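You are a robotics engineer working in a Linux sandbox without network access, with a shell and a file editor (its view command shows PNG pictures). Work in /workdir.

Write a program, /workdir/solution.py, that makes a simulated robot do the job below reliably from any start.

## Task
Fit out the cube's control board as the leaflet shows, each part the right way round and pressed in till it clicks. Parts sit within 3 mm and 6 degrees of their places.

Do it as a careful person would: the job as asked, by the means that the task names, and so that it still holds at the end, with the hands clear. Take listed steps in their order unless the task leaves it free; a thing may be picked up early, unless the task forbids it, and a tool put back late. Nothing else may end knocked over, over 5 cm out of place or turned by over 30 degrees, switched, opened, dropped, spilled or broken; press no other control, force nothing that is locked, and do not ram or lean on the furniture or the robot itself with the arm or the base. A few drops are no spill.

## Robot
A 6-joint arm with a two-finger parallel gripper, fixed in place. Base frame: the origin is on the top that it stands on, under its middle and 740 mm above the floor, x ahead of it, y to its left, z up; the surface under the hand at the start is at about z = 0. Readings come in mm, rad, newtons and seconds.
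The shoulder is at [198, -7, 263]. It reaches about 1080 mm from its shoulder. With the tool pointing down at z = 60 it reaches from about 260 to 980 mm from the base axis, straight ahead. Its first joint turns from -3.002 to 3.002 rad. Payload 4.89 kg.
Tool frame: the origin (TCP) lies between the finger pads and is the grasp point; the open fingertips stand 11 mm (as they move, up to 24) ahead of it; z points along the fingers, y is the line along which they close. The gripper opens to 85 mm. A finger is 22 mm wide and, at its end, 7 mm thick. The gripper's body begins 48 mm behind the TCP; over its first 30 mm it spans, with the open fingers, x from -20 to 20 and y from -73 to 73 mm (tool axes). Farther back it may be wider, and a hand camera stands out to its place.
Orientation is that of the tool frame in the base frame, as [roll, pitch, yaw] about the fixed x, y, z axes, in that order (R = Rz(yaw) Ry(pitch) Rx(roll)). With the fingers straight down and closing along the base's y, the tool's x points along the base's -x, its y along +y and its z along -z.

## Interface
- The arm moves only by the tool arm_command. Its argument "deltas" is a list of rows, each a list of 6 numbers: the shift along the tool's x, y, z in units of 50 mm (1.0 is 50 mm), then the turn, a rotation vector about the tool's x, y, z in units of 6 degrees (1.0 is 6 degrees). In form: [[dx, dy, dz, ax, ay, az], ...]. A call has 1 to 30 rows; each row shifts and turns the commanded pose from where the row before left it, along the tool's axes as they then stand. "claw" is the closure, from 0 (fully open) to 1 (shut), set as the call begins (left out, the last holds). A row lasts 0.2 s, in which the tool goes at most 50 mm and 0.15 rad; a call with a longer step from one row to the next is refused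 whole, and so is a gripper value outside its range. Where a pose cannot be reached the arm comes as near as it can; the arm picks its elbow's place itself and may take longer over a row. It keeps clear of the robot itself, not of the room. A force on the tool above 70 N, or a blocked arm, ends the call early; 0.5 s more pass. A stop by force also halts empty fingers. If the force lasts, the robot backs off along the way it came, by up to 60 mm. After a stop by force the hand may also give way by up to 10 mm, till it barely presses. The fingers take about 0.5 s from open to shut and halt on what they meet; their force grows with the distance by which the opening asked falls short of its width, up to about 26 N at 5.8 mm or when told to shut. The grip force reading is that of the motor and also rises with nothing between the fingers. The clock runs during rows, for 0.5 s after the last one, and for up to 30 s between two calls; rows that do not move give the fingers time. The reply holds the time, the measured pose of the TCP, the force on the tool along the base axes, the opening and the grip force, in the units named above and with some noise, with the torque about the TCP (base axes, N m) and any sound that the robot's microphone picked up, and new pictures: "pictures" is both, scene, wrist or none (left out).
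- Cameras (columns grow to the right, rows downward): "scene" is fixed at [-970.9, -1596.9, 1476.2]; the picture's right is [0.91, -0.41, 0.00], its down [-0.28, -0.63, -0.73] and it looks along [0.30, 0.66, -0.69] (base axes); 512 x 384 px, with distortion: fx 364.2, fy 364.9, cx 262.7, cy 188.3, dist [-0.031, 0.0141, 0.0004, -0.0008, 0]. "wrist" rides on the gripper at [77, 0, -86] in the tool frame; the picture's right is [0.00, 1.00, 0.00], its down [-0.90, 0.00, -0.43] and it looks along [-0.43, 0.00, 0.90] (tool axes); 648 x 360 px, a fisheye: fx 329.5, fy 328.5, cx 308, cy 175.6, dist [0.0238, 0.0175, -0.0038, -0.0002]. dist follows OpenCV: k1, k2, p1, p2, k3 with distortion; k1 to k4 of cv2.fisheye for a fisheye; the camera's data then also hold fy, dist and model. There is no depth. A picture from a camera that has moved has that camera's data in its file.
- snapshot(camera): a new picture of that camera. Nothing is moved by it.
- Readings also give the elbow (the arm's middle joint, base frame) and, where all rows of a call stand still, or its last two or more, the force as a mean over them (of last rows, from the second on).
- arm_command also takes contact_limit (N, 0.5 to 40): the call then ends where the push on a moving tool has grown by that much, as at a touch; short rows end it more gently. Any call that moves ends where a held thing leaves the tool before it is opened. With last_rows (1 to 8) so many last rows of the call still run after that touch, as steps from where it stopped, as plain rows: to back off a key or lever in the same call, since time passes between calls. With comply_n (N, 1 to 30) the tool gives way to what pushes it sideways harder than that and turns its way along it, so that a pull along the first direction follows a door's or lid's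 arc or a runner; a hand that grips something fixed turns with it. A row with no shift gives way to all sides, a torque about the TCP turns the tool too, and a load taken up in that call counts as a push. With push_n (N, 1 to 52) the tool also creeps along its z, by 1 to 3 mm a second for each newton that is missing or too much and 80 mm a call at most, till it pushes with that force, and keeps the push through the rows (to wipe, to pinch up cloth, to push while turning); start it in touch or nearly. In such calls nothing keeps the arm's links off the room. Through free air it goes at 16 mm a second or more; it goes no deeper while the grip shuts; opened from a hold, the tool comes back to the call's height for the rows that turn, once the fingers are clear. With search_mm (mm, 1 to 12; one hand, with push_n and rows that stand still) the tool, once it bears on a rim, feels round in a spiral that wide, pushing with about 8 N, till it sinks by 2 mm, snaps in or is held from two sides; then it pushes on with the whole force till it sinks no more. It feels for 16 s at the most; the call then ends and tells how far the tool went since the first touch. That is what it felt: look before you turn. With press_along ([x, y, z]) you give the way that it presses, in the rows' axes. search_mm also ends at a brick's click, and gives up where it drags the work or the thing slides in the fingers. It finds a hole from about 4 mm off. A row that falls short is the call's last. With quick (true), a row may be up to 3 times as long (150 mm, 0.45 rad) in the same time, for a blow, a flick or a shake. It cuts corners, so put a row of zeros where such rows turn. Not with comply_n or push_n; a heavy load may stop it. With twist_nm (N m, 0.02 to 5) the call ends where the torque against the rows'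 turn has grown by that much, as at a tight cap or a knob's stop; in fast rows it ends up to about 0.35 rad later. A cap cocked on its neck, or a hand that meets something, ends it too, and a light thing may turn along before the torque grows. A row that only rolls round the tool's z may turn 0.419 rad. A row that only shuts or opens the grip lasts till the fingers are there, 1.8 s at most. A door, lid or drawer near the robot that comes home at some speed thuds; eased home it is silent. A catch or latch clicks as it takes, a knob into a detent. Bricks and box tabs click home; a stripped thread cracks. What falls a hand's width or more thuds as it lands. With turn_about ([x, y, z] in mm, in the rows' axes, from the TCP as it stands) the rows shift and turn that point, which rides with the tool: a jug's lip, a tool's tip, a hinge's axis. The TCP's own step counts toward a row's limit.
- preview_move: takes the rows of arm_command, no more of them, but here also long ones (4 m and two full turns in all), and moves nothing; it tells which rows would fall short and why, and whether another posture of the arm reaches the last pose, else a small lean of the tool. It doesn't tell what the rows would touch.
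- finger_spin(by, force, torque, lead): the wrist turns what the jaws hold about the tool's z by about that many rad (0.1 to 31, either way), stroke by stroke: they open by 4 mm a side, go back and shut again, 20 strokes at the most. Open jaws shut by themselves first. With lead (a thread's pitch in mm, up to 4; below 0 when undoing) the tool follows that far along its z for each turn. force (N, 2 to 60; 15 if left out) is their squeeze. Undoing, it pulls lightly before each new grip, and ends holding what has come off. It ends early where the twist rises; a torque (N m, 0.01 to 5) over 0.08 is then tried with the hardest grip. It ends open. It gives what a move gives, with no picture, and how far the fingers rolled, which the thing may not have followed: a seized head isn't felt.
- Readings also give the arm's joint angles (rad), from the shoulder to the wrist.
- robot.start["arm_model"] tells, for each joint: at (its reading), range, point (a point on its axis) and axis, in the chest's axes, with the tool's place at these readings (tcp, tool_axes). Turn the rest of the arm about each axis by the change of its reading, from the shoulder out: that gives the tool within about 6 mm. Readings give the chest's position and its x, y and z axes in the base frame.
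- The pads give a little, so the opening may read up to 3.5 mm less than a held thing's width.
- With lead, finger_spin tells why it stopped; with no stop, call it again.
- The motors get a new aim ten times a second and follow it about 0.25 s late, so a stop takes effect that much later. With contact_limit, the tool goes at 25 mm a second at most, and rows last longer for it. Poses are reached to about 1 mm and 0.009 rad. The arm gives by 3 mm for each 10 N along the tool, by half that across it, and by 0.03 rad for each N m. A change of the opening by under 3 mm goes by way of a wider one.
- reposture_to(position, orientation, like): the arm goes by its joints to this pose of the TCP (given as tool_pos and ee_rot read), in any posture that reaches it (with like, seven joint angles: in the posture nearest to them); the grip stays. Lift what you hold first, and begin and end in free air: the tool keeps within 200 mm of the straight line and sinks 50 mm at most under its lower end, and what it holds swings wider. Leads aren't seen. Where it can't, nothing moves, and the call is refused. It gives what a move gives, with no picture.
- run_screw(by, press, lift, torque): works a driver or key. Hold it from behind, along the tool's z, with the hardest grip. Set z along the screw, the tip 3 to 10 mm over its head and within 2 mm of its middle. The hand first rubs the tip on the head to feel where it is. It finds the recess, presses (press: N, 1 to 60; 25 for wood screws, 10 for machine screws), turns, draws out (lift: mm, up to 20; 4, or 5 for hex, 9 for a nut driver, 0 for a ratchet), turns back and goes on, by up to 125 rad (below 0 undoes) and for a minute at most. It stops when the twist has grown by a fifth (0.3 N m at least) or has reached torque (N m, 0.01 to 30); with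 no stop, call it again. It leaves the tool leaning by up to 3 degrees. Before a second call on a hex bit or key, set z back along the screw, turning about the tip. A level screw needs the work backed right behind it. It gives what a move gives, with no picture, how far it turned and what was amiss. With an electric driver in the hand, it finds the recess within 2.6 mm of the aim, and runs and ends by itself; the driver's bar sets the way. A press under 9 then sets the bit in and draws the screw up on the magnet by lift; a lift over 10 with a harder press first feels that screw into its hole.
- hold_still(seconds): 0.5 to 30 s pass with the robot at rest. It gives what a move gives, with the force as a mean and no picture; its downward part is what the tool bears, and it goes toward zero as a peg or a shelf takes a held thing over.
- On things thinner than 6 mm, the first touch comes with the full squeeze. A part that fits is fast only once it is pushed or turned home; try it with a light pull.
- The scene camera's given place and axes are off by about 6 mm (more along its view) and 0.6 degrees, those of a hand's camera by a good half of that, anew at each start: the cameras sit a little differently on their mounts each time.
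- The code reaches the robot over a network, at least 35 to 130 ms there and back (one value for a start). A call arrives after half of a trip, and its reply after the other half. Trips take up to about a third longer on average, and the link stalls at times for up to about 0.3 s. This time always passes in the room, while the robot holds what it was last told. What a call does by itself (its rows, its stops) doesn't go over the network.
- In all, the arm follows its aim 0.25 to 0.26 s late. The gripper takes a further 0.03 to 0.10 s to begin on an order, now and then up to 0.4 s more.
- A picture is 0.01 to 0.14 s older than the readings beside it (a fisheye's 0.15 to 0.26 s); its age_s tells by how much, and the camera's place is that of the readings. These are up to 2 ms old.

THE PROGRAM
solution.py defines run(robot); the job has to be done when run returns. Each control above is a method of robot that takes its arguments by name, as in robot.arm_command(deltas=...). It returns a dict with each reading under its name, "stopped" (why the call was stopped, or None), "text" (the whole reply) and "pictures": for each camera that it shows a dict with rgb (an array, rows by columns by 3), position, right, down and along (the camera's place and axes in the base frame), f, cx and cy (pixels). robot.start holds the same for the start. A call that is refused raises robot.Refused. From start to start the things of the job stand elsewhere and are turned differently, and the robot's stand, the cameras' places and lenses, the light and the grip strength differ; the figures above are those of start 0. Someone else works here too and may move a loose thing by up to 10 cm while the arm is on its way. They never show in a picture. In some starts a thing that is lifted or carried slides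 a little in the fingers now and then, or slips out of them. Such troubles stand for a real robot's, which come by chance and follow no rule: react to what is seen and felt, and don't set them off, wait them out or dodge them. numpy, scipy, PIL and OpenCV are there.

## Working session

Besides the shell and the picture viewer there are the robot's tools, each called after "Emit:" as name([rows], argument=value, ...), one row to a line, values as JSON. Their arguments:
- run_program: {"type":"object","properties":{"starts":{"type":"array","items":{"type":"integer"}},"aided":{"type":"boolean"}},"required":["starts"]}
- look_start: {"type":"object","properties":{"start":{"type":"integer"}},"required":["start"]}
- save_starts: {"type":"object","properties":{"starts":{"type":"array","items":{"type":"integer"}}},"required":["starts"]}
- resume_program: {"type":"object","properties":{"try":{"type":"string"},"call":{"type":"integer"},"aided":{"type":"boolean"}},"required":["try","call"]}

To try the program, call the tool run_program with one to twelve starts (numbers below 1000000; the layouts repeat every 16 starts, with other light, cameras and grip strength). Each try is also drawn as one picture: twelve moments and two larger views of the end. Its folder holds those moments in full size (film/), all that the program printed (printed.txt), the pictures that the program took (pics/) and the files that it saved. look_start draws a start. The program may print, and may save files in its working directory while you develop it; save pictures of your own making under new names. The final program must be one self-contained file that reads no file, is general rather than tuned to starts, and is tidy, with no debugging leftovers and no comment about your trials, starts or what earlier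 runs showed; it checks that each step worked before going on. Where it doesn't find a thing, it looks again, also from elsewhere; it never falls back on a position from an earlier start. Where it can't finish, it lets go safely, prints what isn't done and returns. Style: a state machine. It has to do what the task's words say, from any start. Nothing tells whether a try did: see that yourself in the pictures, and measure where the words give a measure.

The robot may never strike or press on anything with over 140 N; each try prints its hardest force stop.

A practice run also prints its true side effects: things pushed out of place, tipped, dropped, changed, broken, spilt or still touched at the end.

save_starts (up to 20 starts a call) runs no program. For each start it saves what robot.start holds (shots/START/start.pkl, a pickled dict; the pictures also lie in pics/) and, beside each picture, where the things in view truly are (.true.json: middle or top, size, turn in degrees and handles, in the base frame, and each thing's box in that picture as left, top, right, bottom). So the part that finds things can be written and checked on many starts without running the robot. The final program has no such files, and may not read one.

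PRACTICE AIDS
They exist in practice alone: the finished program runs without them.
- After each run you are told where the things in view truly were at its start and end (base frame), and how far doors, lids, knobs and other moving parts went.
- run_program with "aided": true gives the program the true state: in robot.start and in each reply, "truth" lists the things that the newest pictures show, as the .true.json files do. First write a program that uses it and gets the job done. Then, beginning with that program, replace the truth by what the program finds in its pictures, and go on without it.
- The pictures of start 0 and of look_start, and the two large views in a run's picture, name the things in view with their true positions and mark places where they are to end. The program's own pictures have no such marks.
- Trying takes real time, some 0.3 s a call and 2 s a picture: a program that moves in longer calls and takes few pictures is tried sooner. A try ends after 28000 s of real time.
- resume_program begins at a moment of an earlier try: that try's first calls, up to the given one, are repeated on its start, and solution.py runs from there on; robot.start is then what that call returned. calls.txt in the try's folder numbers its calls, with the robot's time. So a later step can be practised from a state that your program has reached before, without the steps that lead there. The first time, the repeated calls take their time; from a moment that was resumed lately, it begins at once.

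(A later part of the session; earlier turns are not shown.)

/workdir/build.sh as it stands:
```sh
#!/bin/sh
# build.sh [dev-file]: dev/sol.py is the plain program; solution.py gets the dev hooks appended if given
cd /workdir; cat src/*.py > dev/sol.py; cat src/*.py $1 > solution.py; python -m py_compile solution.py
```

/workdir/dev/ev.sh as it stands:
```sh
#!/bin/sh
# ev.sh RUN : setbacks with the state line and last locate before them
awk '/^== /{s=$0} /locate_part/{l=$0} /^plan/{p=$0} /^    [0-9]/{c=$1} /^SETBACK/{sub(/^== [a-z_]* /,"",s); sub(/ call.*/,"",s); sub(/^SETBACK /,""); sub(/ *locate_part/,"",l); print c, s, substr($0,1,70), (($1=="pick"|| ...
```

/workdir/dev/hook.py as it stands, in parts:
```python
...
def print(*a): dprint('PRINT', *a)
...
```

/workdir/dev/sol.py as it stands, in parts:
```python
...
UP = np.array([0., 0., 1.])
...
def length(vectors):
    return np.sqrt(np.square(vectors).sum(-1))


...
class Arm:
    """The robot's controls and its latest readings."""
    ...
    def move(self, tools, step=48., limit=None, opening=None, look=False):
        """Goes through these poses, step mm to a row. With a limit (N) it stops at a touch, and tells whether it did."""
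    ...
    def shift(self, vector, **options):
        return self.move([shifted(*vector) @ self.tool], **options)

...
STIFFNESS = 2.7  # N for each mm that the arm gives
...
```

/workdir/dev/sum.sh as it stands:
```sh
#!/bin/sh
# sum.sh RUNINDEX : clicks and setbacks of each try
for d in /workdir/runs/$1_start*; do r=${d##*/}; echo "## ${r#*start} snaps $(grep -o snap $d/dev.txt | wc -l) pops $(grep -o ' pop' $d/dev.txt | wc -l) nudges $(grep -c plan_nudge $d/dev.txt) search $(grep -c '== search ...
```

Emit:
run_program(starts=[1052,2000,2001,2002,2004,2005,2007,2008,2011,2013,2014,2015])

```text
start 1052: the program ran to its end; ended at 1094 s after 348 calls; force stops 0; side effects: none; picture: runs/035_start1052/film.png
truly, at the start (base frame, mm): control board middle [540.0, -118.0, 19.0], turned -46.0 degrees; black processor module middle [323.0, 51.0, 7.0], turned 147.0 degrees; green regulator module middle [287.0, -100.0, 11.0], turned -101.0 degrees; purple gyro module middle [363.0, 123.0, 7.0], turned 105.0 degrees; blue radio module middle [445.0, 118.0, 7.0], turned 22.0 degrees; white display module middle [459.0, -284.0, 8.0], turned -42.0 degrees; red driver module middle [536.0, 272.0, 13.0], turned -89.0 degrees; red driver module middle [442.0, 246.0, 13.0], turned 15.0 degrees; red driver module middle [331.0, 168.0, 13.0], turned -11.0 degrees; yellow fuse middle [873.0, -343.0, 2.0], turned -92.0 degrees; yellow fuse middle [903.0, -311.0, 2.0], turned -22.0 degrees; yellow fuse middle [413.0, -231.0, 2.0], turned -151.0 degrees; green terminal block middle [555.0, -357.0, 12.0], turned 138.0 degrees; green terminal block middle [866.0, -181.0, 7.0], turned -126.0 degrees; green terminal block middle [750.0, -222.0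, 7.0], turned 74.0 degrees; orange terminal block middle [527.0, -401.0, 7.0], turned -2.0 degrees
truly, at the end (base frame, mm): control board middle [538.0, -118.0, 19.0], turned -46.0 degrees; black processor module middle [578.0, -180.0, 24.0], turned -46.0 degrees; green regulator module middle [562.0, -126.0, 28.0], turned -46.0 degrees; purple gyro module middle [515.0, -172.0, 23.0], turned -46.0 degrees; blue radio module middle [656.0, -173.0, 24.0], turned -46.0 degrees; white display module middle [587.0, -237.0, 24.0], turned -47.0 degrees; red driver module middle [512.0, -102.0, 29.0], turned -46.0 degrees; red driver module middle [480.0, -70.0, 29.0], turned -46.0 degrees; yellow fuse middle [511.0, -39.0, 27.0], turned 133.0 degrees; yellow fuse middle [543.0, -72.0, 27.0], turned -44.0 degrees; yellow fuse middle [479.0, -6.0, 27.0], turned 134.0 degrees; green terminal block middle [565.0, -50.0, 29.0], turned -46.0 degrees; green terminal block middle [501.0, 16.0, 29.0], turned -46.0 degrees; green terminal block middle [533.0, -17.0, 29.0], turned -46.0 degrees; orange terminal block middle [602.0, -87.0, 29.0], turned -46.0 degrees; teal relay middle [633.0, -127.0, 29.0], turned -46.0 degrees
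open [] real 1437 calls 349 t 1094.1 cpu 193

start 2000: the program ran to its end; ended at 1087 s after 345 calls; force stops 0; side effects: none; picture: runs/035_start2000/film.png
truly, at the start (base frame, mm): control board middle [300.0, -480.0, 19.0], turned -90.0 degrees; black processor module middle [224.0, -192.0, 7.0], turned 36.0 degrees; green regulator module middle [34.0, -428.0, 11.0], turned 64.0 degrees; blue radio module middle [328.0, -128.0, 7.0], turned -108.0 degrees; white display module middle [426.0, -91.0, 8.0], turned 124.0 degrees; red driver module middle [392.0, -195.0, 13.0], turned -21.0 degrees; red driver module middle [147.0, -234.0, 13.0], turned -48.0 degrees; red driver module middle [284.0, -265.0, 13.0], turned -58.0 degrees; yellow fuse middle [427.0, -414.0, 2.0], turned -37.0 degrees; yellow fuse middle [197.0, -713.0, 12.0], turned 106.0 degrees; green terminal block middle [80.0, -764.0, 12.0], turned 114.0 degrees; green terminal block middle [159.0, -713.0, 12.0], turned 11.0 degrees; green terminal block middle [444.0, -923.0, 7.0], turned -48.0 degrees; orange terminal block middle [184.0, -451.0, 7.0], turned 129.0 degrees; teal relay middle [162.0, -586.0, 13.0], turned -108.0 degrees; grey knob middle [109.0, -851.0, 8.0], turned 73.0 degrees
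truly, at the end (base frame, mm): control board middle [300.0, -479.0, 19.0], turned -90.0 degrees; black processor module middle [286.0, -552.0, 24.0], turned -90.0 degrees; green regulator module middle [312.0, -501.0, 28.0], turned -89.0 degrees; purple gyro module middle [246.0, -502.0, 23.0], turned -90.0 degrees; blue radio module middle [346.0, -600.0, 24.0], turned -90.0 degrees; white display module middle [252.0, -599.0, 24.0], turned -90.0 degrees; red driver module middle [291.0, -404.0, 29.0], turned -91.0 degrees; red driver module middle [291.0, -450.0, 29.0], turned -89.0 degrees; red driver module middle [291.0, -358.0, 29.0], turned -90.0 degrees; yellow fuse middle [335.0, -449.0, 27.0], turned -90.0 degrees; green terminal block middle [366.0, -449.0, 29.0], turned -90.0 degrees; green terminal block middle [366.0, -403.0, 29.0], turned -90.0 degrees; orange terminal block middle [367.0, -501.0, 29.0], turned -89.0 degrees; teal relay middle [362.0, -551.0, 29.0], turned -90.0 degrees; grey knob middle [241.0, -450.0, 35.0], turned -13.0 degrees; grey knob middle [241.0, -404.0, 35.0], turned -96.0 degrees
open [] real 1483 calls 346 t 1086.8 cpu 209

start 2001: the program ran to its end; ended at 1466 s after 416 calls; force stops 0; side effects: none; picture: runs/035_start2001/film.png
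truly, at the start (base frame, mm): control board middle [300.0, 420.0, 19.0], turned -90.0 degrees; black processor module middle [372.0, 769.0, 7.0], turned -88.0 degrees; green regulator module middle [253.0, 832.0, 11.0], turned -173.0 degrees; blue radio module middle [350.0, 857.0, 7.0], turned 6.0 degrees; white display module middle [513.0, 742.0, 8.0], turned 102.0 degrees; red driver module middle [309.0, 617.0, 13.0], turned 3.0 degrees; red driver module middle [393.0, 638.0, 13.0], turned -12.0 degrees; red driver module middle [306.0, 705.0, 13.0], turned 76.0 degrees; yellow fuse middle [118.0, 488.0, 2.0], turned 24.0 degrees; yellow fuse middle [159.0, 351.0, 2.0], turned 55.0 degrees; yellow fuse middle [252.0, 156.0, 16.0], turned 114.0 degrees; green terminal block middle [486.0, 42.0, 12.0], turned -7.0 degrees; green terminal block middle [103.0, 280.0, 12.0], turned 156.0 degrees; green terminal block middle [388.0, 140.0, 7.0], turned -79.0 degrees; orange terminal block middle [507.0, 134.0, 7.0], turned 123.0 degrees; teal relay middle [425.0, 14.0, 13.0], turned 44.0 degrees
truly, at the end (base frame, mm): control board middle [300.0, 420.0, 19.0], turned -90.0 degrees; black processor module middle [286.0, 348.0, 24.0], turned -90.0 degrees; green regulator module middle [312.0, 398.0, 28.0], turned -90.0 degrees; purple gyro module middle [246.0, 398.0, 23.0], turned -90.0 degrees; blue radio module middle [346.0, 299.0, 25.0], turned -90.0 degrees; white display module middle [252.0, 301.0, 25.0], turned -90.0 degrees; red driver module middle [292.0, 496.0, 29.0], turned -90.0 degrees; red driver module middle [292.0, 450.0, 29.0], turned -90.0 degrees; red driver module middle [292.0, 542.0, 29.0], turned -90.0 degrees; yellow fuse middle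 [336.0, 542.0, 27.0], turned 91.0 degrees; yellow fuse middle [336.0, 450.0, 27.0], turned 93.0 degrees; yellow fuse middle [336.0, 496.0, 27.0], turned -90.0 degrees; green terminal block middle [367.0, 450.0, 29.0], turned -90.0 degrees; green terminal block middle [367.0, 542.0, 29.0], turned -90.0 degrees; green terminal block middle [367.0, 496.0, 29.0], turned -89.0 degrees; orange terminal block middle [367.0, 398.0, 29.0], turned -89.0 degrees
open [] real 1902 calls 417 t 1465.5 cpu 309

start 2002: the program ran to its end; ended at 1058 s after 327 calls; force stops 0; side effects: none; picture: runs/035_start2002/film.png
truly, at the start (base frame, mm): control board middle [540.0, -262.0, 19.0], turned 45.0 degrees; black processor module middle [548.0, 51.0, 7.0], turned 76.0 degrees; green regulator module middle [328.0, 44.0, 11.0], turned -119.0 degrees; purple gyro module middle [432.0, 216.0, 7.0], turned -24.0 degrees; blue radio module middle [474.0, 297.0, 7.0], turned -21.0 degrees; white display module middle [247.0, -5.0, 8.0], turned -54.0 degrees; red driver module middle [410.0, 4.0, 13.0], turned 177.0 degrees; red driver module middle [331.0, -102.0, 13.0], turned -2.0 degrees; red driver module middle [392.0, -129.0, 13.0], turned 153.0 degrees; yellow fuse middle [911.0, -220.0, 2.0], turned -29.0 degrees; yellow fuse middle [634.0, -403.0, 2.0], turned -23.0 degrees; yellow fuse middle [596.0, -518.0, 2.0], turned -20.0 degrees; green terminal block middle [883.0, -251.0, 12.0], turned 97.0 degrees; green terminal block middle [888.0, -386.0, 7.0], turned -158.0 degrees; green terminal block middle [731.0, -215.0, 7.0], turned -77.0 degrees; orange terminal block middle [619.0, 16.0, 7.0], turned -162.0 degrees
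truly, at the end (base frame, mm): control board middle [540.0, -261.0, 19.0], turned 45.0 degrees; black processor module middle [600.0, -221.0, 24.0], turned 45.0 degrees; green regulator module middle [547.0, -238.0, 28.0], turned 44.0 degrees; purple gyro module middle [593.0, -285.0, 23.0], turned 44.0 degrees; blue radio module middle [593.0, -144.0, 24.0], turned 45.0 degrees; white display module middle [658.0, -212.0, 24.0], turned 45.0 degrees; red driver module middle [458.0, -353.0, 29.0], turned 44.0 degrees; red driver module middle [524.0, -288.0, 29.0], turned 45.0 degrees; red driver module middle [491.0, -321.0, 29.0], turned 45.0 degrees; yellow fuse middle [493.0, -257.0, 27.0], turned 43.0 degrees; yellow fuse middle [428.0, -322.0, 27.0], turned -134.0 degrees; yellow fuse middle [460.0, -289.0, 27.0], turned 45.0 degrees; green terminal block middle [471.0, -235.0, 29.0], turned 45.0 degrees; green terminal block middle [438.0, -267.0, 29.0], turned 44.0 degrees; green terminal block middle [406.0, -300.0, 29.0], turned 45.0 degrees; orange terminal block middle [508.0, -198.0, 29.0], turned 44.0 degrees
open [] real 1488 calls 328 t 1057.7 cpu 202

start 2004: the program ran to its end; ended at 1127 s after 341 calls; force stops 0; side effects: none; picture: runs/035_start2004/film.png
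truly, at the start (base frame, mm): control board middle [480.0, 300.0, 19.0], turned 0.0 degrees; black processor module middle [271.0, 321.0, 7.0], turned -13.0 degrees; green regulator module middle [215.0, 230.0, 11.0], turned 168.0 degrees; purple gyro module middle [197.0, 419.0, 7.0], turned -36.0 degrees; blue radio module middle [73.0, 360.0, 7.0], turned 89.0 degrees; white display module middle [53.0, 423.0, 8.0], turned 38.0 degrees; red driver module middle [69.0, 244.0, 13.0], turned 115.0 degrees; red driver module middle [274.0, 205.0, 13.0], turned -147.0 degrees; red driver module middle [465.0, 119.0, 13.0], turned 163.0 degrees; yellow fuse middle [515.0, 427.0, 2.0], turned -123.0 degrees; yellow fuse middle [747.0, 318.0, 12.0], turned 10.0 degrees; green terminal block middle [704.0, 73.0, 12.0], turned 51.0 degrees; green terminal block middle [760.0, 92.0, 12.0], turned -138.0 degrees; green terminal block middle [789.0, 205.0, 7.0], turned -67.0 degrees; orange terminal block middle [486.0, 62.0, 7.0], turned -60.0 degrees; teal relay middle [858.0, 334.0, 13.0], turned 12.0 degrees
truly, at the end (base frame, mm): control board middle [479.0, 299.0, 19.0], turned 0.0 degrees; black processor module middle [551.0, 286.0, 25.0], turned 0.0 degrees; green regulator module middle [501.0, 312.0, 28.0], turned 0.0 degrees; purple gyro module middle [501.0, 246.0, 25.0], turned 0.0 degrees; blue radio module middle [600.0, 346.0, 24.0], turned 0.0 degrees; white display module middle [598.0, 252.0, 24.0], turned 0.0 degrees; red driver module middle [403.0, 291.0, 29.0], turned -1.0 degrees; red driver module middle [449.0, 291.0, 29.0], turned 0.0 degrees; red driver module middle [357.0, 291.0, 29.0], turned 0.0 degrees; yellow fuse middle [403.0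, 335.0, 27.0], turned 178.0 degrees; yellow fuse middle [357.0, 335.0, 27.0], turned 178.0 degrees; yellow fuse middle [449.0, 336.0, 27.0], turned -179.0 degrees; green terminal block middle [449.0, 366.0, 29.0], turned 0.0 degrees; green terminal block middle [403.0, 366.0, 29.0], turned 0.0 degrees; green terminal block middle [357.0, 366.0, 29.0], turned 0.0 degrees; orange terminal block middle [501.0, 367.0, 29.0], turned 1.0 degrees
open [] real 1534 calls 342 t 1127.3 cpu 219

start 2005: the program ran to its end; ended at 1223 s after 390 calls; force stops 0; side effects: none; picture: runs/035_start2005/film.png
truly, at the start (base frame, mm): control board middle [516.0, -134.0, 19.0], turned -49.0 degrees; black processor module middle [344.0, 39.0, 7.0], turned 3.0 degrees; green regulator module middle [287.0, -28.0, 11.0], turned -171.0 degrees; purple gyro module middle [383.0, 107.0, 7.0], turned -67.0 degrees; blue radio module middle [370.0, 179.0, 7.0], turned -161.0 degrees; white display module middle [459.0, 125.0, 8.0], turned -130.0 degrees; red driver module middle [491.0, 177.0, 13.0], turned 169.0 degrees; red driver module middle [432.0, 313.0, 13.0], turned 4.0 degrees; red driver module middle [410.0, -225.0, 13.0], turned 20.0 degrees; yellow fuse middle [831.0, -389.0, 2.0], turned 12.0 degrees; yellow fuse middle [407.0, -357.0, 2.0], turned -71.0 degrees; green terminal block middle [929.0, -133.0, 7.0], turned -146.0 degrees; green terminal block middle [537.0, -339.0, 7.0], turned 56.0 degrees; orange terminal block middle [716.0, -228.0, 7.0], turned -30.0 degrees; teal relay middle [760.0, -486.0, 13.0], turned 167.0 degrees; grey knob middle [776.0, -259.0, 8.0], turned 137.0 degrees
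truly, at the end (base frame, mm): control board middle [516.0, -134.0, 19.0], turned -48.0 degrees; black processor module middle [553.0, -197.0, 24.0], turned -49.0 degrees; green regulator module middle [540.0, -142.0, 28.0], turned -48.0 degrees; purple gyro module middle [490.0, -186.0, 23.0], turned -48.0 degrees; blue radio module middle [631.0, -194.0, 24.0], turned -48.0 degrees; white display module middle [559.0, -255.0, 24.0], turned -49.0 degrees; red driver module middle [490.0, -117.0, 29.0], turned -48.0 degrees; red driver module middle [459.0, -82.0, 29.0], turned -49.0 degrees; red driver module middle [429.0, -48.0, 29.0], turned -49.0 degrees; yellow fuse middle [523.0, -87.0, 27.0], turned -48.0 degrees; green terminal block middle [546.0, -67.0, 29.0], turned -48.0 degrees; green terminal block middle [515.0, -32.0, 29.0], turned -49.0 degrees; orange terminal block middle [580.0, -106.0, 29.0], turned -49.0 degrees; teal relay middle [610.0, -146.0, 29.0], turned -49.0 degrees; grey knob middle [391.0, -81.0, 35.0], turned -43.0 degrees; grey knob middle [452.0, -150.0, 35.0], turned 87.0 degrees
open [] real 1618 calls 391 t 1223.1 cpu 216

start 2007: the program ran to its end; ended at 1021 s after 315 calls; force stops 0; side effects: none; picture: runs/035_start2007/film.png
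truly, at the start (base frame, mm): control board middle [473.0, 86.0, 19.0], turned 139.0 degrees; black processor module middle [535.0, 297.0, 7.0], turned 20.0 degrees; green regulator module middle [602.0, 255.0, 11.0], turned 31.0 degrees; purple gyro module middle [845.0, 347.0, 7.0], turned 58.0 degrees; blue radio module middle [692.0, 159.0, 7.0], turned -163.0 degrees; white display module middle [645.0, 208.0, 8.0], turned 41.0 degrees; red driver module middle [854.0, 214.0, 13.0], turned 113.0 degrees; red driver module middle [741.0, 254.0, 13.0], turned -118.0 degrees; red driver module middle [741.0, 337.0, 13.0], turned -52.0 degrees; yellow fuse middle [227.0, 101.0, 2.0], turned -32.0 degrees; yellow fuse middle [409.0, -53.0, 2.0], turned 103.0 degrees; yellow fuse middle [390.0, -298.0, 2.0], turned 154.0 degrees; green terminal block middle [377.0, -139.0, 12.0], turned 55.0 degrees; green terminal block middle [178.0, -173.0, 7.0], turned 127.0 degrees; green terminal block middle [491.0, -113.0, 7.0], turned 116.0 degrees; orange terminal block middle [441.0, -211.0, 7.0], turned 161.0 degrees
truly, at the end (base frame, mm): control board middle [472.0, 86.0, 19.0], turned 138.0 degrees; black processor module middle [427.0, 145.0, 24.0], turned 138.0 degrees; green regulator module middle [447.0, 92.0, 28.0], turned 139.0 degrees; purple gyro module middle [491.0, 142.0, 23.0], turned 138.0 degrees; blue radio module middle [351.0, 132.0, 24.0], turned 139.0 degrees; white display module middle [414.0, 201.0, 24.0], turned 139.0 degrees; red driver module middle [499.0, 72.0, 29.0], turned 138.0 degrees; red driver module middle [534.0, 42.0, 29.0], turned 139.0 degrees; red driver module middle [568.0, 11.0, 29.0], turned 139.0 degrees; yellow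 fuse middle [470.0, 39.0, 27.0], turned 140.0 degrees; yellow fuse middle [539.0, -21.0, 27.0], turned 140.0 degrees; green terminal block middle [450.0, 16.0, 29.0], turned 138.0 degrees; orange terminal block middle [411.0, 51.0, 29.0], turned 138.0 degrees; teal relay middle [377.0, 88.0, 29.0], turned 139.0 degrees; grey knob middle [567.0, 79.0, 35.0], turned -155.0 degrees; grey knob middle [533.0, 110.0, 35.0], turned -146.0 degrees
open [] real 1374 calls 316 t 1020.7 cpu 181

start 2008: the program ran to its end; ended at 1258 s after 362 calls; force stops 0; side effects: none; picture: runs/035_start2008/film.png
truly, at the start (base frame, mm): control board middle [398.0, -177.0, 19.0], turned 107.0 degrees; black processor module middle [796.0, -95.0, 7.0], turned -96.0 degrees; green regulator module middle [648.0, -277.0, 11.0], turned -119.0 degrees; purple gyro module middle [615.0, -370.0, 7.0], turned 142.0 degrees; white display module middle [721.0, -334.0, 8.0], turned 28.0 degrees; red driver module middle [689.0, -415.0, 13.0], turned -89.0 degrees; red driver module middle [559.0, -391.0, 13.0], turned -75.0 degrees; red driver module middle [796.0, -358.0, 13.0], turned -65.0 degrees; yellow fuse middle [195.0, -81.0, 2.0], turned 115.0 degrees; yellow fuse middle [167.0, -530.0, 2.0], turned -140.0 degrees; yellow fuse middle [226.0, -257.0, 2.0], turned -112.0 degrees; green terminal block middle [201.0, -396.0, 12.0], turned -89.0 degrees; green terminal block middle [181.0, -373.0, 7.0], turned -20.0 degrees; green terminal block middle [77.0, -379.0, 7.0], turned 109.0 degrees; orange terminal block middle [101.0, -420.0, 7.0], turned -85.0 degrees; teal relay middle [125.0, -287.0, 23.0], turned -10.0 degrees
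truly, at the end (base frame, mm): control board middle [440.0, -96.0, 19.0], turned 108.0 degrees; black processor module middle [430.0, -23.0, 24.0], turned 108.0 degrees; green regulator module middle [421.0, -79.0, 29.0], turned 108.0 degrees; purple gyro module middle [484.0, -59.0, 23.0], turned 108.0 degrees; blue radio module middle [359.0, 5.0, 24.0], turned 109.0 degrees; white display module middle [449.0, 32.0, 24.0], turned 108.0 degrees; red driver module middle [456.0, -122.0, 29.0], turned 108.0 degrees; red driver module middle [485.0, -210.0, 29.0], turned 108.0 degrees; red driver module middle [471.0, -166.0, 29.0], turned 108.0 degrees; yellow fuse middle [429.0, -180.0, 27.0], turned 108.0 degrees; yellow fuse middle [415.0, -136.0, 27.0], turned 108.0 degrees; yellow fuse middle [443.0, -223.0, 27.0], turned 109.0 degrees; green terminal block middle [399.0, -189.0, 29.0], turned 108.0 degrees; green terminal block middle [413.0, -233.0, 29.0], turned 108.0 degrees; green terminal block middle [385.0, -145.0, 29.0], turned 108.0 degrees; orange terminal block middle [369.0, -96.0, 29.0], turned 108.0 degrees
open [] real 1654 calls 363 t 1257.6 cpu 269

start 2011: the program ran to its end; ended at 1177 s after 346 calls; force stops 0; side effects: none; picture: runs/035_start2011/film.png
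truly, at the start (base frame, mm): control board middle [499.0, -197.0, 19.0], turned -94.0 degrees; black processor module middle [292.0, -2.0, 7.0], turned -41.0 degrees; green regulator module middle [354.0, -40.0, 11.0], turned -41.0 degrees; purple gyro module middle [302.0, 187.0, 7.0], turned 166.0 degrees; blue radio module middle [278.0, 251.0, 7.0], turned -88.0 degrees; white display module middle [451.0, 102.0, 8.0], turned -102.0 degrees; red driver module middle [386.0, 53.0, 13.0], turned 25.0 degrees; red driver module middle [542.0, 244.0, 13.0], turned -44.0 degrees; red driver module middle [417.0, 159.0, 13.0], turned 64.0 degrees; yellow fuse middle [816.0, -260.0, 2.0], turned 2.0 degrees; yellow fuse middle [844.0, -450.0, 2.0], turned -164.0 degrees; yellow fuse middle [772.0, -232.0, 2.0], turned 97.0 degrees; green terminal block middle [787.0, -404.0, 12.0], turned -97.0 degrees; green terminal block middle [948.0, -314.0, 7.0], turned -144.0 degrees; green terminal block middle [926.0, -196.0, 7.0], turned 64.0 degrees; orange terminal block middle [596.0, -416.0, 7.0], turned 135.0 degrees
truly, at the end (base frame, mm): control board middle [498.0, -197.0, 19.0], turned -93.0 degrees; black processor module middle [480.0, -268.0, 26.0], turned -94.0 degrees; green regulator module middle [509.0, -220.0, 28.0], turned -94.0 degrees; purple gyro module middle [443.0, -216.0, 23.0], turned -93.0 degrees; blue radio module middle [537.0, -321.0, 24.0], turned -94.0 degrees; white display module middle [444.0, -313.0, 24.0], turned -93.0 degrees; red driver module middle [492.0, -167.0, 29.0], turned -93.0 degrees; red driver module middle [494.0, -121.0, 29.0], turned -93.0 degrees; red driver module middle [497.0, -75.0, 29.0], turned -93.0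 degrees; yellow fuse middle [536.0, -169.0, 27.0], turned -92.0 degrees; yellow fuse middle [541.0, -77.0, 27.0], turned -95.0 degrees; yellow fuse middle [538.0, -123.0, 27.0], turned 86.0 degrees; orange terminal block middle [564.0, -223.0, 29.0], turned -94.0 degrees; teal relay middle [557.0, -273.0, 30.0], turned -93.0 degrees; grey knob middle [444.0, -118.0, 35.0], turned 8.0 degrees; grey knob middle [442.0, -164.0, 35.0], turned 58.0 degrees
open [] real 1626 calls 347 t 1176.7 cpu 226

start 2013: the program ran to its end; ended at 1146 s after 379 calls; force stops 0; side effects: none; picture: runs/035_start2013/film.png
truly, at the start (base frame, mm): control board middle [521.0, -94.0, 19.0], turned -48.0 degrees; black processor module middle [476.0, 213.0, 7.0], turned -159.0 degrees; green regulator module middle [432.0, -243.0, 11.0], turned 171.0 degrees; purple gyro module middle [548.0, 178.0, 7.0], turned -84.0 degrees; blue radio module middle [379.0, 149.0, 7.0], turned 156.0 degrees; white display module middle [415.0, 269.0, 8.0], turned -49.0 degrees; red driver module middle [369.0, -198.0, 13.0], turned 136.0 degrees; red driver module middle [520.0, 284.0, 13.0], turned 63.0 degrees; red driver module middle [271.0, 200.0, 13.0], turned -171.0 degrees; yellow fuse middle [838.0, -257.0, 2.0], turned -128.0 degrees; yellow fuse middle [523.0, -292.0, 2.0], turned 40.0 degrees; yellow fuse middle [664.0, -219.0, 2.0], turned -68.0 degrees; green terminal block middle [619.0, -298.0, 12.0], turned -4.0 degrees; green terminal block middle [609.0, -385.0, 7.0], turned 19.0 degrees; teal relay middle [884.0, -309.0, 13.0], turned 53.0 degrees; grey knob middle [493.0, -259.0, 8.0], turned -34.0 degrees
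truly, at the end (base frame, mm): control board middle [520.0, -94.0, 19.0], turned -48.0 degrees; black processor module middle [559.0, -156.0, 24.0], turned -48.0 degrees; green regulator module middle [544.0, -101.0, 28.0], turned -48.0 degrees; purple gyro module middle [495.0, -146.0, 23.0], turned -47.0 degrees; blue radio module middle [636.0, -152.0, 24.0], turned -47.0 degrees; white display module middle [565.0, -214.0, 24.0], turned -48.0 degrees; red driver module middle [494.0, -77.0, 29.0], turned -48.0 degrees; red driver module middle [432.0, -9.0, 29.0], turned -48.0 degrees; red driver module middle [463.0, -43.0, 29.0], turned -48.0 degrees; yellow fuse middle [496.0, -13.0, 27.0], turned 133.0 degrees; yellow fuse middle [527.0, -47.0, 27.0], turned 133.0 degrees; yellow fuse middle [465.0, 21.0, 27.0], turned 132.0 degrees; green terminal block middle [518.0, 8.0, 29.0], turned -48.0 degrees; green terminal block middle [487.0, 42.0, 29.0], turned -48.0 degrees; green terminal block middle [549.0, -26.0, 29.0], turned -48.0 degrees; orange terminal block middle [584.0, -65.0, 29.0], turned -48.0 degrees
open [] real 1503 calls 380 t 1145.6 cpu 180

start 2014: the program ran to its end; ended at 1239 s after 379 calls; force stops 0; side effects: none; picture: runs/035_start2014/film.png
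truly, at the start (base frame, mm): control board middle [300.0, -480.0, 19.0], turned -90.0 degrees; black processor module middle [225.0, -194.0, 7.0], turned -100.0 degrees; green regulator module middle [147.0, -504.0, 11.0], turned 7.0 degrees; purple gyro module middle [167.0, -332.0, 7.0], turned 31.0 degrees; blue radio module middle [501.0, -122.0, 7.0], turned -61.0 degrees; white display module middle [260.0, -29.0, 8.0], turned -156.0 degrees; red driver module middle [320.0, -202.0, 13.0], turned -25.0 degrees; red driver module middle [520.0, -178.0, 13.0], turned 76.0 degrees; red driver module middle [394.0, -272.0, 13.0], turned 97.0 degrees; yellow fuse middle [141.0, -413.0, 2.0], turned 149.0 degrees; yellow fuse middle [391.0, -827.0, 2.0], turned 0.0 degrees; yellow fuse middle [143.0, -666.0, 2.0], turned -135.0 degrees; green terminal block middle [376.0, -687.0, 12.0], turned 24.0 degrees; green terminal block middle [377.0, -886.0, 7.0], turned -42.0 degrees; green terminal block middle [225.0, -844.0, 7.0], turned 85.0 degrees; orange terminal block middle [466.0, -880.0, 7.0], turned 54.0 degrees
truly, at the end (base frame, mm): control board middle [300.0, -480.0, 19.0], turned -90.0 degrees; black processor module middle [286.0, -552.0, 24.0], turned -90.0 degrees; green regulator module middle [312.0, -502.0, 28.0], turned -90.0 degrees; purple gyro module middle [246.0, -502.0, 23.0], turned -89.0 degrees; blue radio module middle [346.0, -601.0, 24.0], turned -90.0 degrees; white display module middle [252.0, -599.0, 24.0], turned -90.0 degrees; red driver module middle [292.0, -450.0, 29.0], turned -90.0 degrees; red driver module middle [292.0, -358.0, 29.0], turned -90.0 degrees; red driver module middle [292.0, -404.0, 29.0], turned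 -90.0 degrees; yellow fuse middle [336.0, -450.0, 27.0], turned 89.0 degrees; green terminal block middle [367.0, -450.0, 29.0], turned -90.0 degrees; green terminal block middle [367.0, -404.0, 29.0], turned -90.0 degrees; orange terminal block middle [367.0, -502.0, 29.0], turned -90.0 degrees; teal relay middle [362.0, -551.0, 29.0], turned -90.0 degrees; grey knob middle [242.0, -358.0, 35.0], turned 8.0 degrees; grey knob middle [242.0, -450.0, 35.0], turned -108.0 degrees
open [] real 1649 calls 380 t 1239.1 cpu 232

start 2015: the program ran to its end; ended at 1716 s after 479 calls; force stops 0; side effects: none; picture: runs/035_start2015/film.png
truly, at the start (base frame, mm): control board middle [250.0, -430.0, 19.0], turned -90.0 degrees; black processor module middle [84.0, -240.0, 7.0], turned 158.0 degrees; green regulator module middle [175.0, -173.0, 11.0], turned -102.0 degrees; purple gyro module middle [312.0, 13.0, 7.0], turned 61.0 degrees; blue radio module middle [372.0, -218.0, 7.0], turned 15.0 degrees; white display module middle [318.0, -111.0, 8.0], turned -94.0 degrees; red driver module middle [460.0, -144.0, 13.0], turned 48.0 degrees; red driver module middle [374.0, -340.0, 13.0], turned 16.0 degrees; red driver module middle [447.0, -74.0, 13.0], turned -16.0 degrees; yellow fuse middle [84.0, -454.0, 2.0], turned 90.0 degrees; yellow fuse middle [457.0, -694.0, 2.0], turned 171.0 degrees; yellow fuse middle [101.0, -592.0, 2.0], turned 159.0 degrees; green terminal block middle [363.0, -659.0, 12.0], turned -147.0 degrees; green terminal block middle [30.0, -474.0, 7.0], turned 141.0 degrees; orange terminal block middle [230.0, -697.0, 23.0], turned 7.0 degrees; teal relay middle [383.0, -594.0, 13.0], turned 88.0 degrees
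truly, at the end (base frame, mm): control board middle [250.0, -430.0, 19.0], turned -90.0 degrees; black processor module middle [236.0, -502.0, 24.0], turned -90.0 degrees; green regulator module middle [262.0, -452.0, 28.0], turned -90.0 degrees; purple gyro module middle [196.0, -452.0, 23.0], turned -90.0 degrees; blue radio module middle [296.0, -551.0, 24.0], turned -89.0 degrees; white display module middle [202.0, -548.0, 24.0], turned -90.0 degrees; red driver module middle [242.0, -400.0, 29.0], turned -90.0 degrees; red driver module middle [242.0, -354.0, 29.0], turned -90.0 degrees; red driver module middle [242.0, -308.0, 29.0], turned -90.0 degrees; yellow fuse middle [286.0, -400.0, 27.0], turned 90.0 degrees; yellow fuse middle [286.0, -354.0, 27.0], turned 90.0 degrees; yellow fuse middle [286.0, -308.0, 27.0], turned 87.0 degrees; green terminal block middle [317.0, -400.0, 29.0], turned -91.0 degrees; green terminal block middle [317.0, -354.0, 29.0], turned -90.0 degrees; green terminal block middle [317.0, -308.0, 29.0], turned -90.0 degrees; orange terminal block middle [317.0, -452.0, 29.0], turned -90.0 degrees
open [] real 2089 calls 480 t 1715.7 cpu 394
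```

```bash
cd /workdir; sh dev/sum.sh 035 9 | cut -c1-115; echo; awk '/^== insert \(1, /{p=1} /^== choose/{p=0} p' runs/035_start2004/dev.txt | cut -c1-170;  awk '/^== insert \(0, /{p=1} /^== choose/{p=0} p' runs/035_start2011/dev.txt | cut -c1-170
```

```text
## 1052 snaps 19 pops 0 nudges 0 search 0 setdown 4 inspect 1
130 8 fuse release the fuse does not stand in its socket 
139 9 fuse look the arm fell short of a pose  [480.3 -6.3 31.9] 134.2 tilt 4 q 0.64 3
## 2000 snaps 19 pops 0 nudges 2 search 0 setdown 3 inspect 1
## 2001 snaps 19 pops 0 nudges 4 search 3 setdown 5 inspect 1
46 1 gyro look the gyro is not where it was seen  [516.7 672.1 10.7] 48.0 tilt 67 q -0.23 1
179 8 fuse release the fuse does not stand in its socket 
216 9 fuse release the fuse does not stand in its socket 
## 2002 snaps 19 pops 0 nudges 0 search 0 setdown 3 inspect 1
182 10 fuse release the fuse does not stand in its socket 
## 2004 snaps 19 pops 0 nudges 2 search 6 setdown 3 inspect 1
26 1 gyro look the gyro is not where it was seen  [166.1 413.3 10.7] 124.7 tilt 67 q -0.93 1
39 1 gyro look the gyro is not where it was seen  [246.1 477.1 10.7] 97.3 tilt 67 q -0.85 1
## 2005 snaps 19 pops 0 nudges 0 search 0 setdown 6 inspect 1
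175 9 fuse release the fuse does not stand in its socket 
218 10 fuse release the fuse does not stand in its socket 
## 2007 snaps 19 pops 0 nudges 0 search 0 setdown 2 inspect 1
151 9 fuse release the fuse does not stand in its socket 
## 2008 snaps 19 pops 0 nudges 0 search 0 setdown 4 inspect 1
12 None calibrate the views of the board do not agree 
## 2011 snaps 19 pops 0 nudges 0 search 1 setdown 2 inspect 1
138 9 fuse release the fuse does not stand in its socket 
237 13 green block carry DROP
297 16 knob insert the hand met something on its way down 
## 2013 snaps 19 pops 0 nudges 0 search 0 setdown 5 inspect 1
## 2014 snaps 19 pops 0 nudges 0 search 0 setdown 6 inspect 1
118 8 fuse pick the arm fell short of a pose  [141.6 -412.4 2.1] 148.7 tilt 86 q 0.71 1
167 9 fuse release the fuse does not stand in its socket 
## 2015 snaps 19 pops 0 nudges 0 search 5 setdown 10 inspect 1
123 6 driver look the driver is not where it was seen  [447.0 -164.0 17.0] 18.9 tilt 104 q -0.92 1
134 6 driver carry the part has left the fingers 
272 12 green block carry DROP
434 17 knob carry DROP

== insert (1, 'gyro') call 57 cpu 88
    58 277.1 5 L6 [494.1, 245.1, 59.2] [0.0, -0.3, -0.1] w 26.1    
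    59 280.9 17 L12 [493.0, 246.5, 47.7] [1.1, -1.1, -6.0] w 26.1  stopped in row 16 snap 
== release (1, 'gyro') call 59 cpu 88
    60 282.6 2  [493.0, 246.5, 47.7] [-0.09, -0.07, -0.1] w 32.6    
    61 283.8 3  [491.0, 247.3, 84.5] [-0.5, -0.5, -0.7] w 32.6    
PRINT The gyro is in.
== insert (0, 'processor') call 18 cpu 44
    19 116.1 5 L6 [480.1, -274.3, 53.1] [0.5, -0.2, -1.1] w 57.8    
    20 120.2 17 L12 [480.9, -273.0, 42.3] [0.6, -0.8, -2.3] w 57.8  stopped in row 17 snap 
== release (0, 'processor') call 20 cpu 44
    21 121.4 2  [480.9, -273.2, 43.6] [0.28, -0.27, -0.59] w 65.3    
    22 122.6 3  [480.9, -274.3, 74.8] [0.9, -0.6, 0.1] w 65.3    
PRINT The processor is in.
```

```bash
cd /workdir; sed -n 58,63p runs/035_start2004/calls.txt | cut -c1-110; cat > dev/x_seat.py <<'E'

def run(robot):
    arm = Arm(robot); home = arm.tool.copy()
    def tell(s):
        o = robot.snapshot(camera='wrist')
        print(s, arm.tool[:3, 3], arm.force, [(t['name'][:8], t['centre'], t['tilt']) for t in o['truth'] if length(np.subtract(t['centre'], home[:3, 3])) < 35])
    tell('start')
    arm.shift(-UP * 7, step=1, limit=8); tell('pushed')
    if arm.force[2] > 4: arm.shift(UP * (arm.force[2] - 2.5) / STIFFNESS)
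    arm.move([], opening=arm.opening + 7); tell('open')
    arm.shift(UP * 40); tell('up')
E
./build.sh dev/x_seat.py
```

```text
58 277.1 s arm_command
59 280.9 s arm_command
60 282.6 s arm_command
61 283.8 s arm_command
62 288.7 s arm_command
63 295.9 s arm_command
```

Emit:
resume_program(try="035_start2004", call=59, aided=true)

```text
start 2004: the program ran to its end; ended at 286 s after 7 calls; force stops 0; side effects: none; picture: runs/036_start2004/film.png
truly, at the start (base frame, mm): control board middle [480.0, 300.0, 19.0], turned 0.0 degrees; black processor module middle [271.0, 321.0, 7.0], turned -13.0 degrees; green regulator module middle [215.0, 230.0, 11.0], turned 168.0 degrees; purple gyro module middle [197.0, 419.0, 7.0], turned -36.0 degrees; blue radio module middle [73.0, 360.0, 7.0], turned 89.0 degrees; white display module middle [53.0, 423.0, 8.0], turned 38.0 degrees; red driver module middle [69.0, 244.0, 13.0], turned 115.0 degrees; red driver module middle [274.0, 205.0, 13.0], turned -147.0 degrees; red driver module middle [465.0, 119.0, 13.0], turned 163.0 degrees; yellow fuse middle [515.0, 427.0, 2.0], turned -123.0 degrees; yellow fuse middle [747.0, 318.0, 12.0], turned 10.0 degrees; green terminal block middle [704.0, 73.0, 12.0], turned 51.0 degrees; green terminal block middle [760.0, 92.0, 12.0], turned -138.0 degrees; green terminal block middle [789.0, 205.0, 7.0], turned -67.0 degrees; orange terminal block middle [486.0, 62.0, 7.0], turned -60.0 degrees; teal relay middle [858.0, 334.0, 13.0], turned 12.0 degrees
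truly, at the end (base frame, mm): control board middle [480.0, 300.0, 19.0], turned 0.0 degrees; black processor module middle [552.0, 286.0, 25.0], turned 0.0 degrees; green regulator module middle [215.0, 230.0, 11.0], turned 168.0 degrees; purple gyro module middle [502.0, 246.0, 24.0], turned 0.0 degrees; red driver module middle [69.0, 244.0, 13.0], turned 115.0 degrees; red driver module middle [274.0, 205.0, 13.0], turned -147.0 degrees; red driver module middle [465.0, 119.0, 13.0], turned 163.0 degrees; yellow fuse middle [515.0, 427.0, 2.0], turned -123.0 degrees; yellow fuse middle [544.0, 123.0, 2.0], turned 21.0 degrees; yellow fuse middle [747.0, 318.0, 12.0], turned 10.0 degrees; green terminal block middle [704.0, 73.0, 12.0], turned 51.0 degrees; green terminal block middle [760.0, 92.0, 12.0], turned -138.0 degrees; green terminal block middle [789.0, 205.0, 7.0], turned -67.0 degrees; orange terminal block middle [486.0, 62.0, 7.0], turned -60.0 degrees; teal relay middle [858.0, 334.0, 13.0], turned 12.0 degrees; grey knob middle [848.0, 489.0, 8.0], turned 117.0 degrees
start [493.  246.4  47.5] [ 1.7  0.8 -5.7] [('purple g', [502.0, 246.0, 25.0], 1)]
pushed [493.  246.3  47.4] [ 1.  -0.2 -0.5] [('purple g', [502.0, 246.0, 24.0], 0)]
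open [493.  246.3  47.4] [-0.03 -0.32 -0.13] [('purple g', [502.0, 246.0, 24.0], 0)]
up [491.1 245.4  88.7] [ 0.3 -0.5  0. ] [('purple g', [502.0, 246.0, 24.0], 0)]
```

Emit:
resume_program(try="035_start2011", call=20, aided=true)

```text
start 2011: the program ran to its end; ended at 124 s after 7 calls; force stops 0; side effects: none; picture: runs/037_start2011/film.png
truly, at the start (base frame, mm): control board middle [499.0, -197.0, 19.0], turned -94.0 degrees; black processor module middle [292.0, -2.0, 7.0], turned -41.0 degrees; green regulator module middle [354.0, -40.0, 11.0], turned -41.0 degrees; purple gyro module middle [302.0, 187.0, 7.0], turned 166.0 degrees; blue radio module middle [278.0, 251.0, 7.0], turned -88.0 degrees; white display module middle [451.0, 102.0, 8.0], turned -102.0 degrees; red driver module middle [386.0, 53.0, 13.0], turned 25.0 degrees; red driver module middle [542.0, 244.0, 13.0], turned -44.0 degrees; red driver module middle [417.0, 159.0, 13.0], turned 64.0 degrees; yellow fuse middle [816.0, -260.0, 2.0], turned 2.0 degrees; yellow fuse middle [844.0, -450.0, 2.0], turned -164.0 degrees; yellow fuse middle [772.0, -232.0, 2.0], turned 97.0 degrees; green terminal block middle [787.0, -404.0, 12.0], turned -97.0 degrees; green terminal block middle [948.0, -314.0, 7.0], turned -144.0 degrees; green terminal block middle [926.0, -196.0, 7.0], turned 64.0 degrees; orange terminal block middle [596.0, -416.0, 7.0], turned 135.0 degrees
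truly, at the end (base frame, mm): control board middle [499.0, -197.0, 19.0], turned -94.0 degrees; black processor module middle [481.0, -268.0, 25.0], turned -94.0 degrees; green regulator module middle [354.0, -40.0, 11.0], turned -41.0 degrees; blue radio module middle [278.0, 251.0, 7.0], turned -88.0 degrees; white display module middle [451.0, 102.0, 8.0], turned -102.0 degrees; red driver module middle [386.0, 53.0, 13.0], turned 25.0 degrees; red driver module middle [417.0, 159.0, 13.0], turned 64.0 degrees; yellow fuse middle [816.0, -260.0, 2.0], turned 2.0 degrees; yellow fuse middle [844.0, -450.0, 2.0], turned -164.0 degrees; yellow fuse middle [772.0, -232.0, 2.0], turned 97.0 degrees; green terminal block middle [787.0, -404.0, 12.0], turned -97.0 degrees; green terminal block middle [948.0, -314.0, 7.0], turned -144.0 degrees; green terminal block middle [926.0, -196.0, 7.0], turned 64.0 degrees; orange terminal block middle [596.0, -416.0, 7.0], turned 135.0 degrees; teal relay middle [698.0, -460.0, 13.0], turned -57.0 degrees; grey knob middle [853.0, -210.0, 8.0], turned 128.0 degrees
start [ 480.9 -273.1   42.3] [-0.1  0.  -4. ] [('black pr', [481.0, -268.0, 26.0], 0)]
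pushed [ 480.9 -273.2   41.9] [0.4 0.  0.3] [('black pr', [481.0, -268.0, 25.0], 0)]
open [ 480.9 -273.2   41.9] [ 0.04  0.12 -0.03] [('black pr', [481.0, -268.0, 25.0], 0)]
up [ 482.2 -272.7   84.2] [-0.2  0.4  0. ] [('black pr', [481.0, -268.0, 25.0], 0)]
```

```bash
cd /workdir; sed -i 's/-UP \* 7, step=1, limit=8/-UP * 9, step=1, limit=16/' dev/x_seat.py; ./build.sh dev/x_seat.py
```

```text
(no output)
```

Emit:
resume_program(try="035_start2004", call=59, aided=true)

```text
start 2004: the program ran to its end; ended at 286 s after 7 calls; force stops 0; side effects: none; picture: runs/038_start2004/film.png
truly, at the start (base frame, mm): control board middle [480.0, 300.0, 19.0], turned 0.0 degrees; black processor module middle [271.0, 321.0, 7.0], turned -13.0 degrees; green regulator module middle [215.0, 230.0, 11.0], turned 168.0 degrees; purple gyro module middle [197.0, 419.0, 7.0], turned -36.0 degrees; blue radio module middle [73.0, 360.0, 7.0], turned 89.0 degrees; white display module middle [53.0, 423.0, 8.0], turned 38.0 degrees; red driver module middle [69.0, 244.0, 13.0], turned 115.0 degrees; red driver module middle [274.0, 205.0, 13.0], turned -147.0 degrees; red driver module middle [465.0, 119.0, 13.0], turned 163.0 degrees; yellow fuse middle [515.0, 427.0, 2.0], turned -123.0 degrees; yellow fuse middle [747.0, 318.0, 12.0], turned 10.0 degrees; green terminal block middle [704.0, 73.0, 12.0], turned 51.0 degrees; green terminal block middle [760.0, 92.0, 12.0], turned -138.0 degrees; green terminal block middle [789.0, 205.0, 7.0], turned -67.0 degrees; orange terminal block middle [486.0, 62.0, 7.0], turned -60.0 degrees; teal relay middle [858.0, 334.0, 13.0], turned 12.0 degrees
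truly, at the end (base frame, mm): control board middle [480.0, 300.0, 19.0], turned 0.0 degrees; black processor module middle [552.0, 286.0, 25.0], turned 0.0 degrees; green regulator module middle [215.0, 230.0, 11.0], turned 168.0 degrees; purple gyro module middle [502.0, 246.0, 23.0], turned 0.0 degrees; red driver module middle [69.0, 244.0, 13.0], turned 115.0 degrees; red driver module middle [274.0, 205.0, 13.0], turned -147.0 degrees; red driver module middle [465.0, 119.0, 13.0], turned 163.0 degrees; yellow fuse middle [515.0, 427.0, 2.0], turned -123.0 degrees; yellow fuse middle [544.0, 123.0, 2.0], turned 21.0 degrees; yellow fuse middle [747.0, 318.0, 12.0], turned 10.0 degrees; green terminal block middle [704.0, 73.0, 12.0], turned 51.0 degrees; green terminal block middle [760.0, 92.0, 12.0], turned -138.0 degrees; green terminal block middle [789.0, 205.0, 7.0], turned -67.0 degrees; orange terminal block middle [486.0, 62.0, 7.0], turned -60.0 degrees; teal relay middle [858.0, 334.0, 13.0], turned 12.0 degrees; grey knob middle [848.0, 489.0, 8.0], turned 117.0 degrees
start [493.  246.4  47.5] [ 1.7  0.8 -5.7] [('purple g', [502.0, 246.0, 25.0], 1)]
pushed [493.  246.4  46.5] [ 1.  -0.2  0.9] [('purple g', [502.0, 246.0, 23.0], 0)]
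open [491.9 247.2  46.2] [ 0.05 -0.09  0.05] [('purple g', [502.0, 246.0, 23.0], 0)]
up [491.4 246.   86.7] [-0.7  0.5  0.2] [('purple g', [502.0, 246.0, 23.0], 0)]
```

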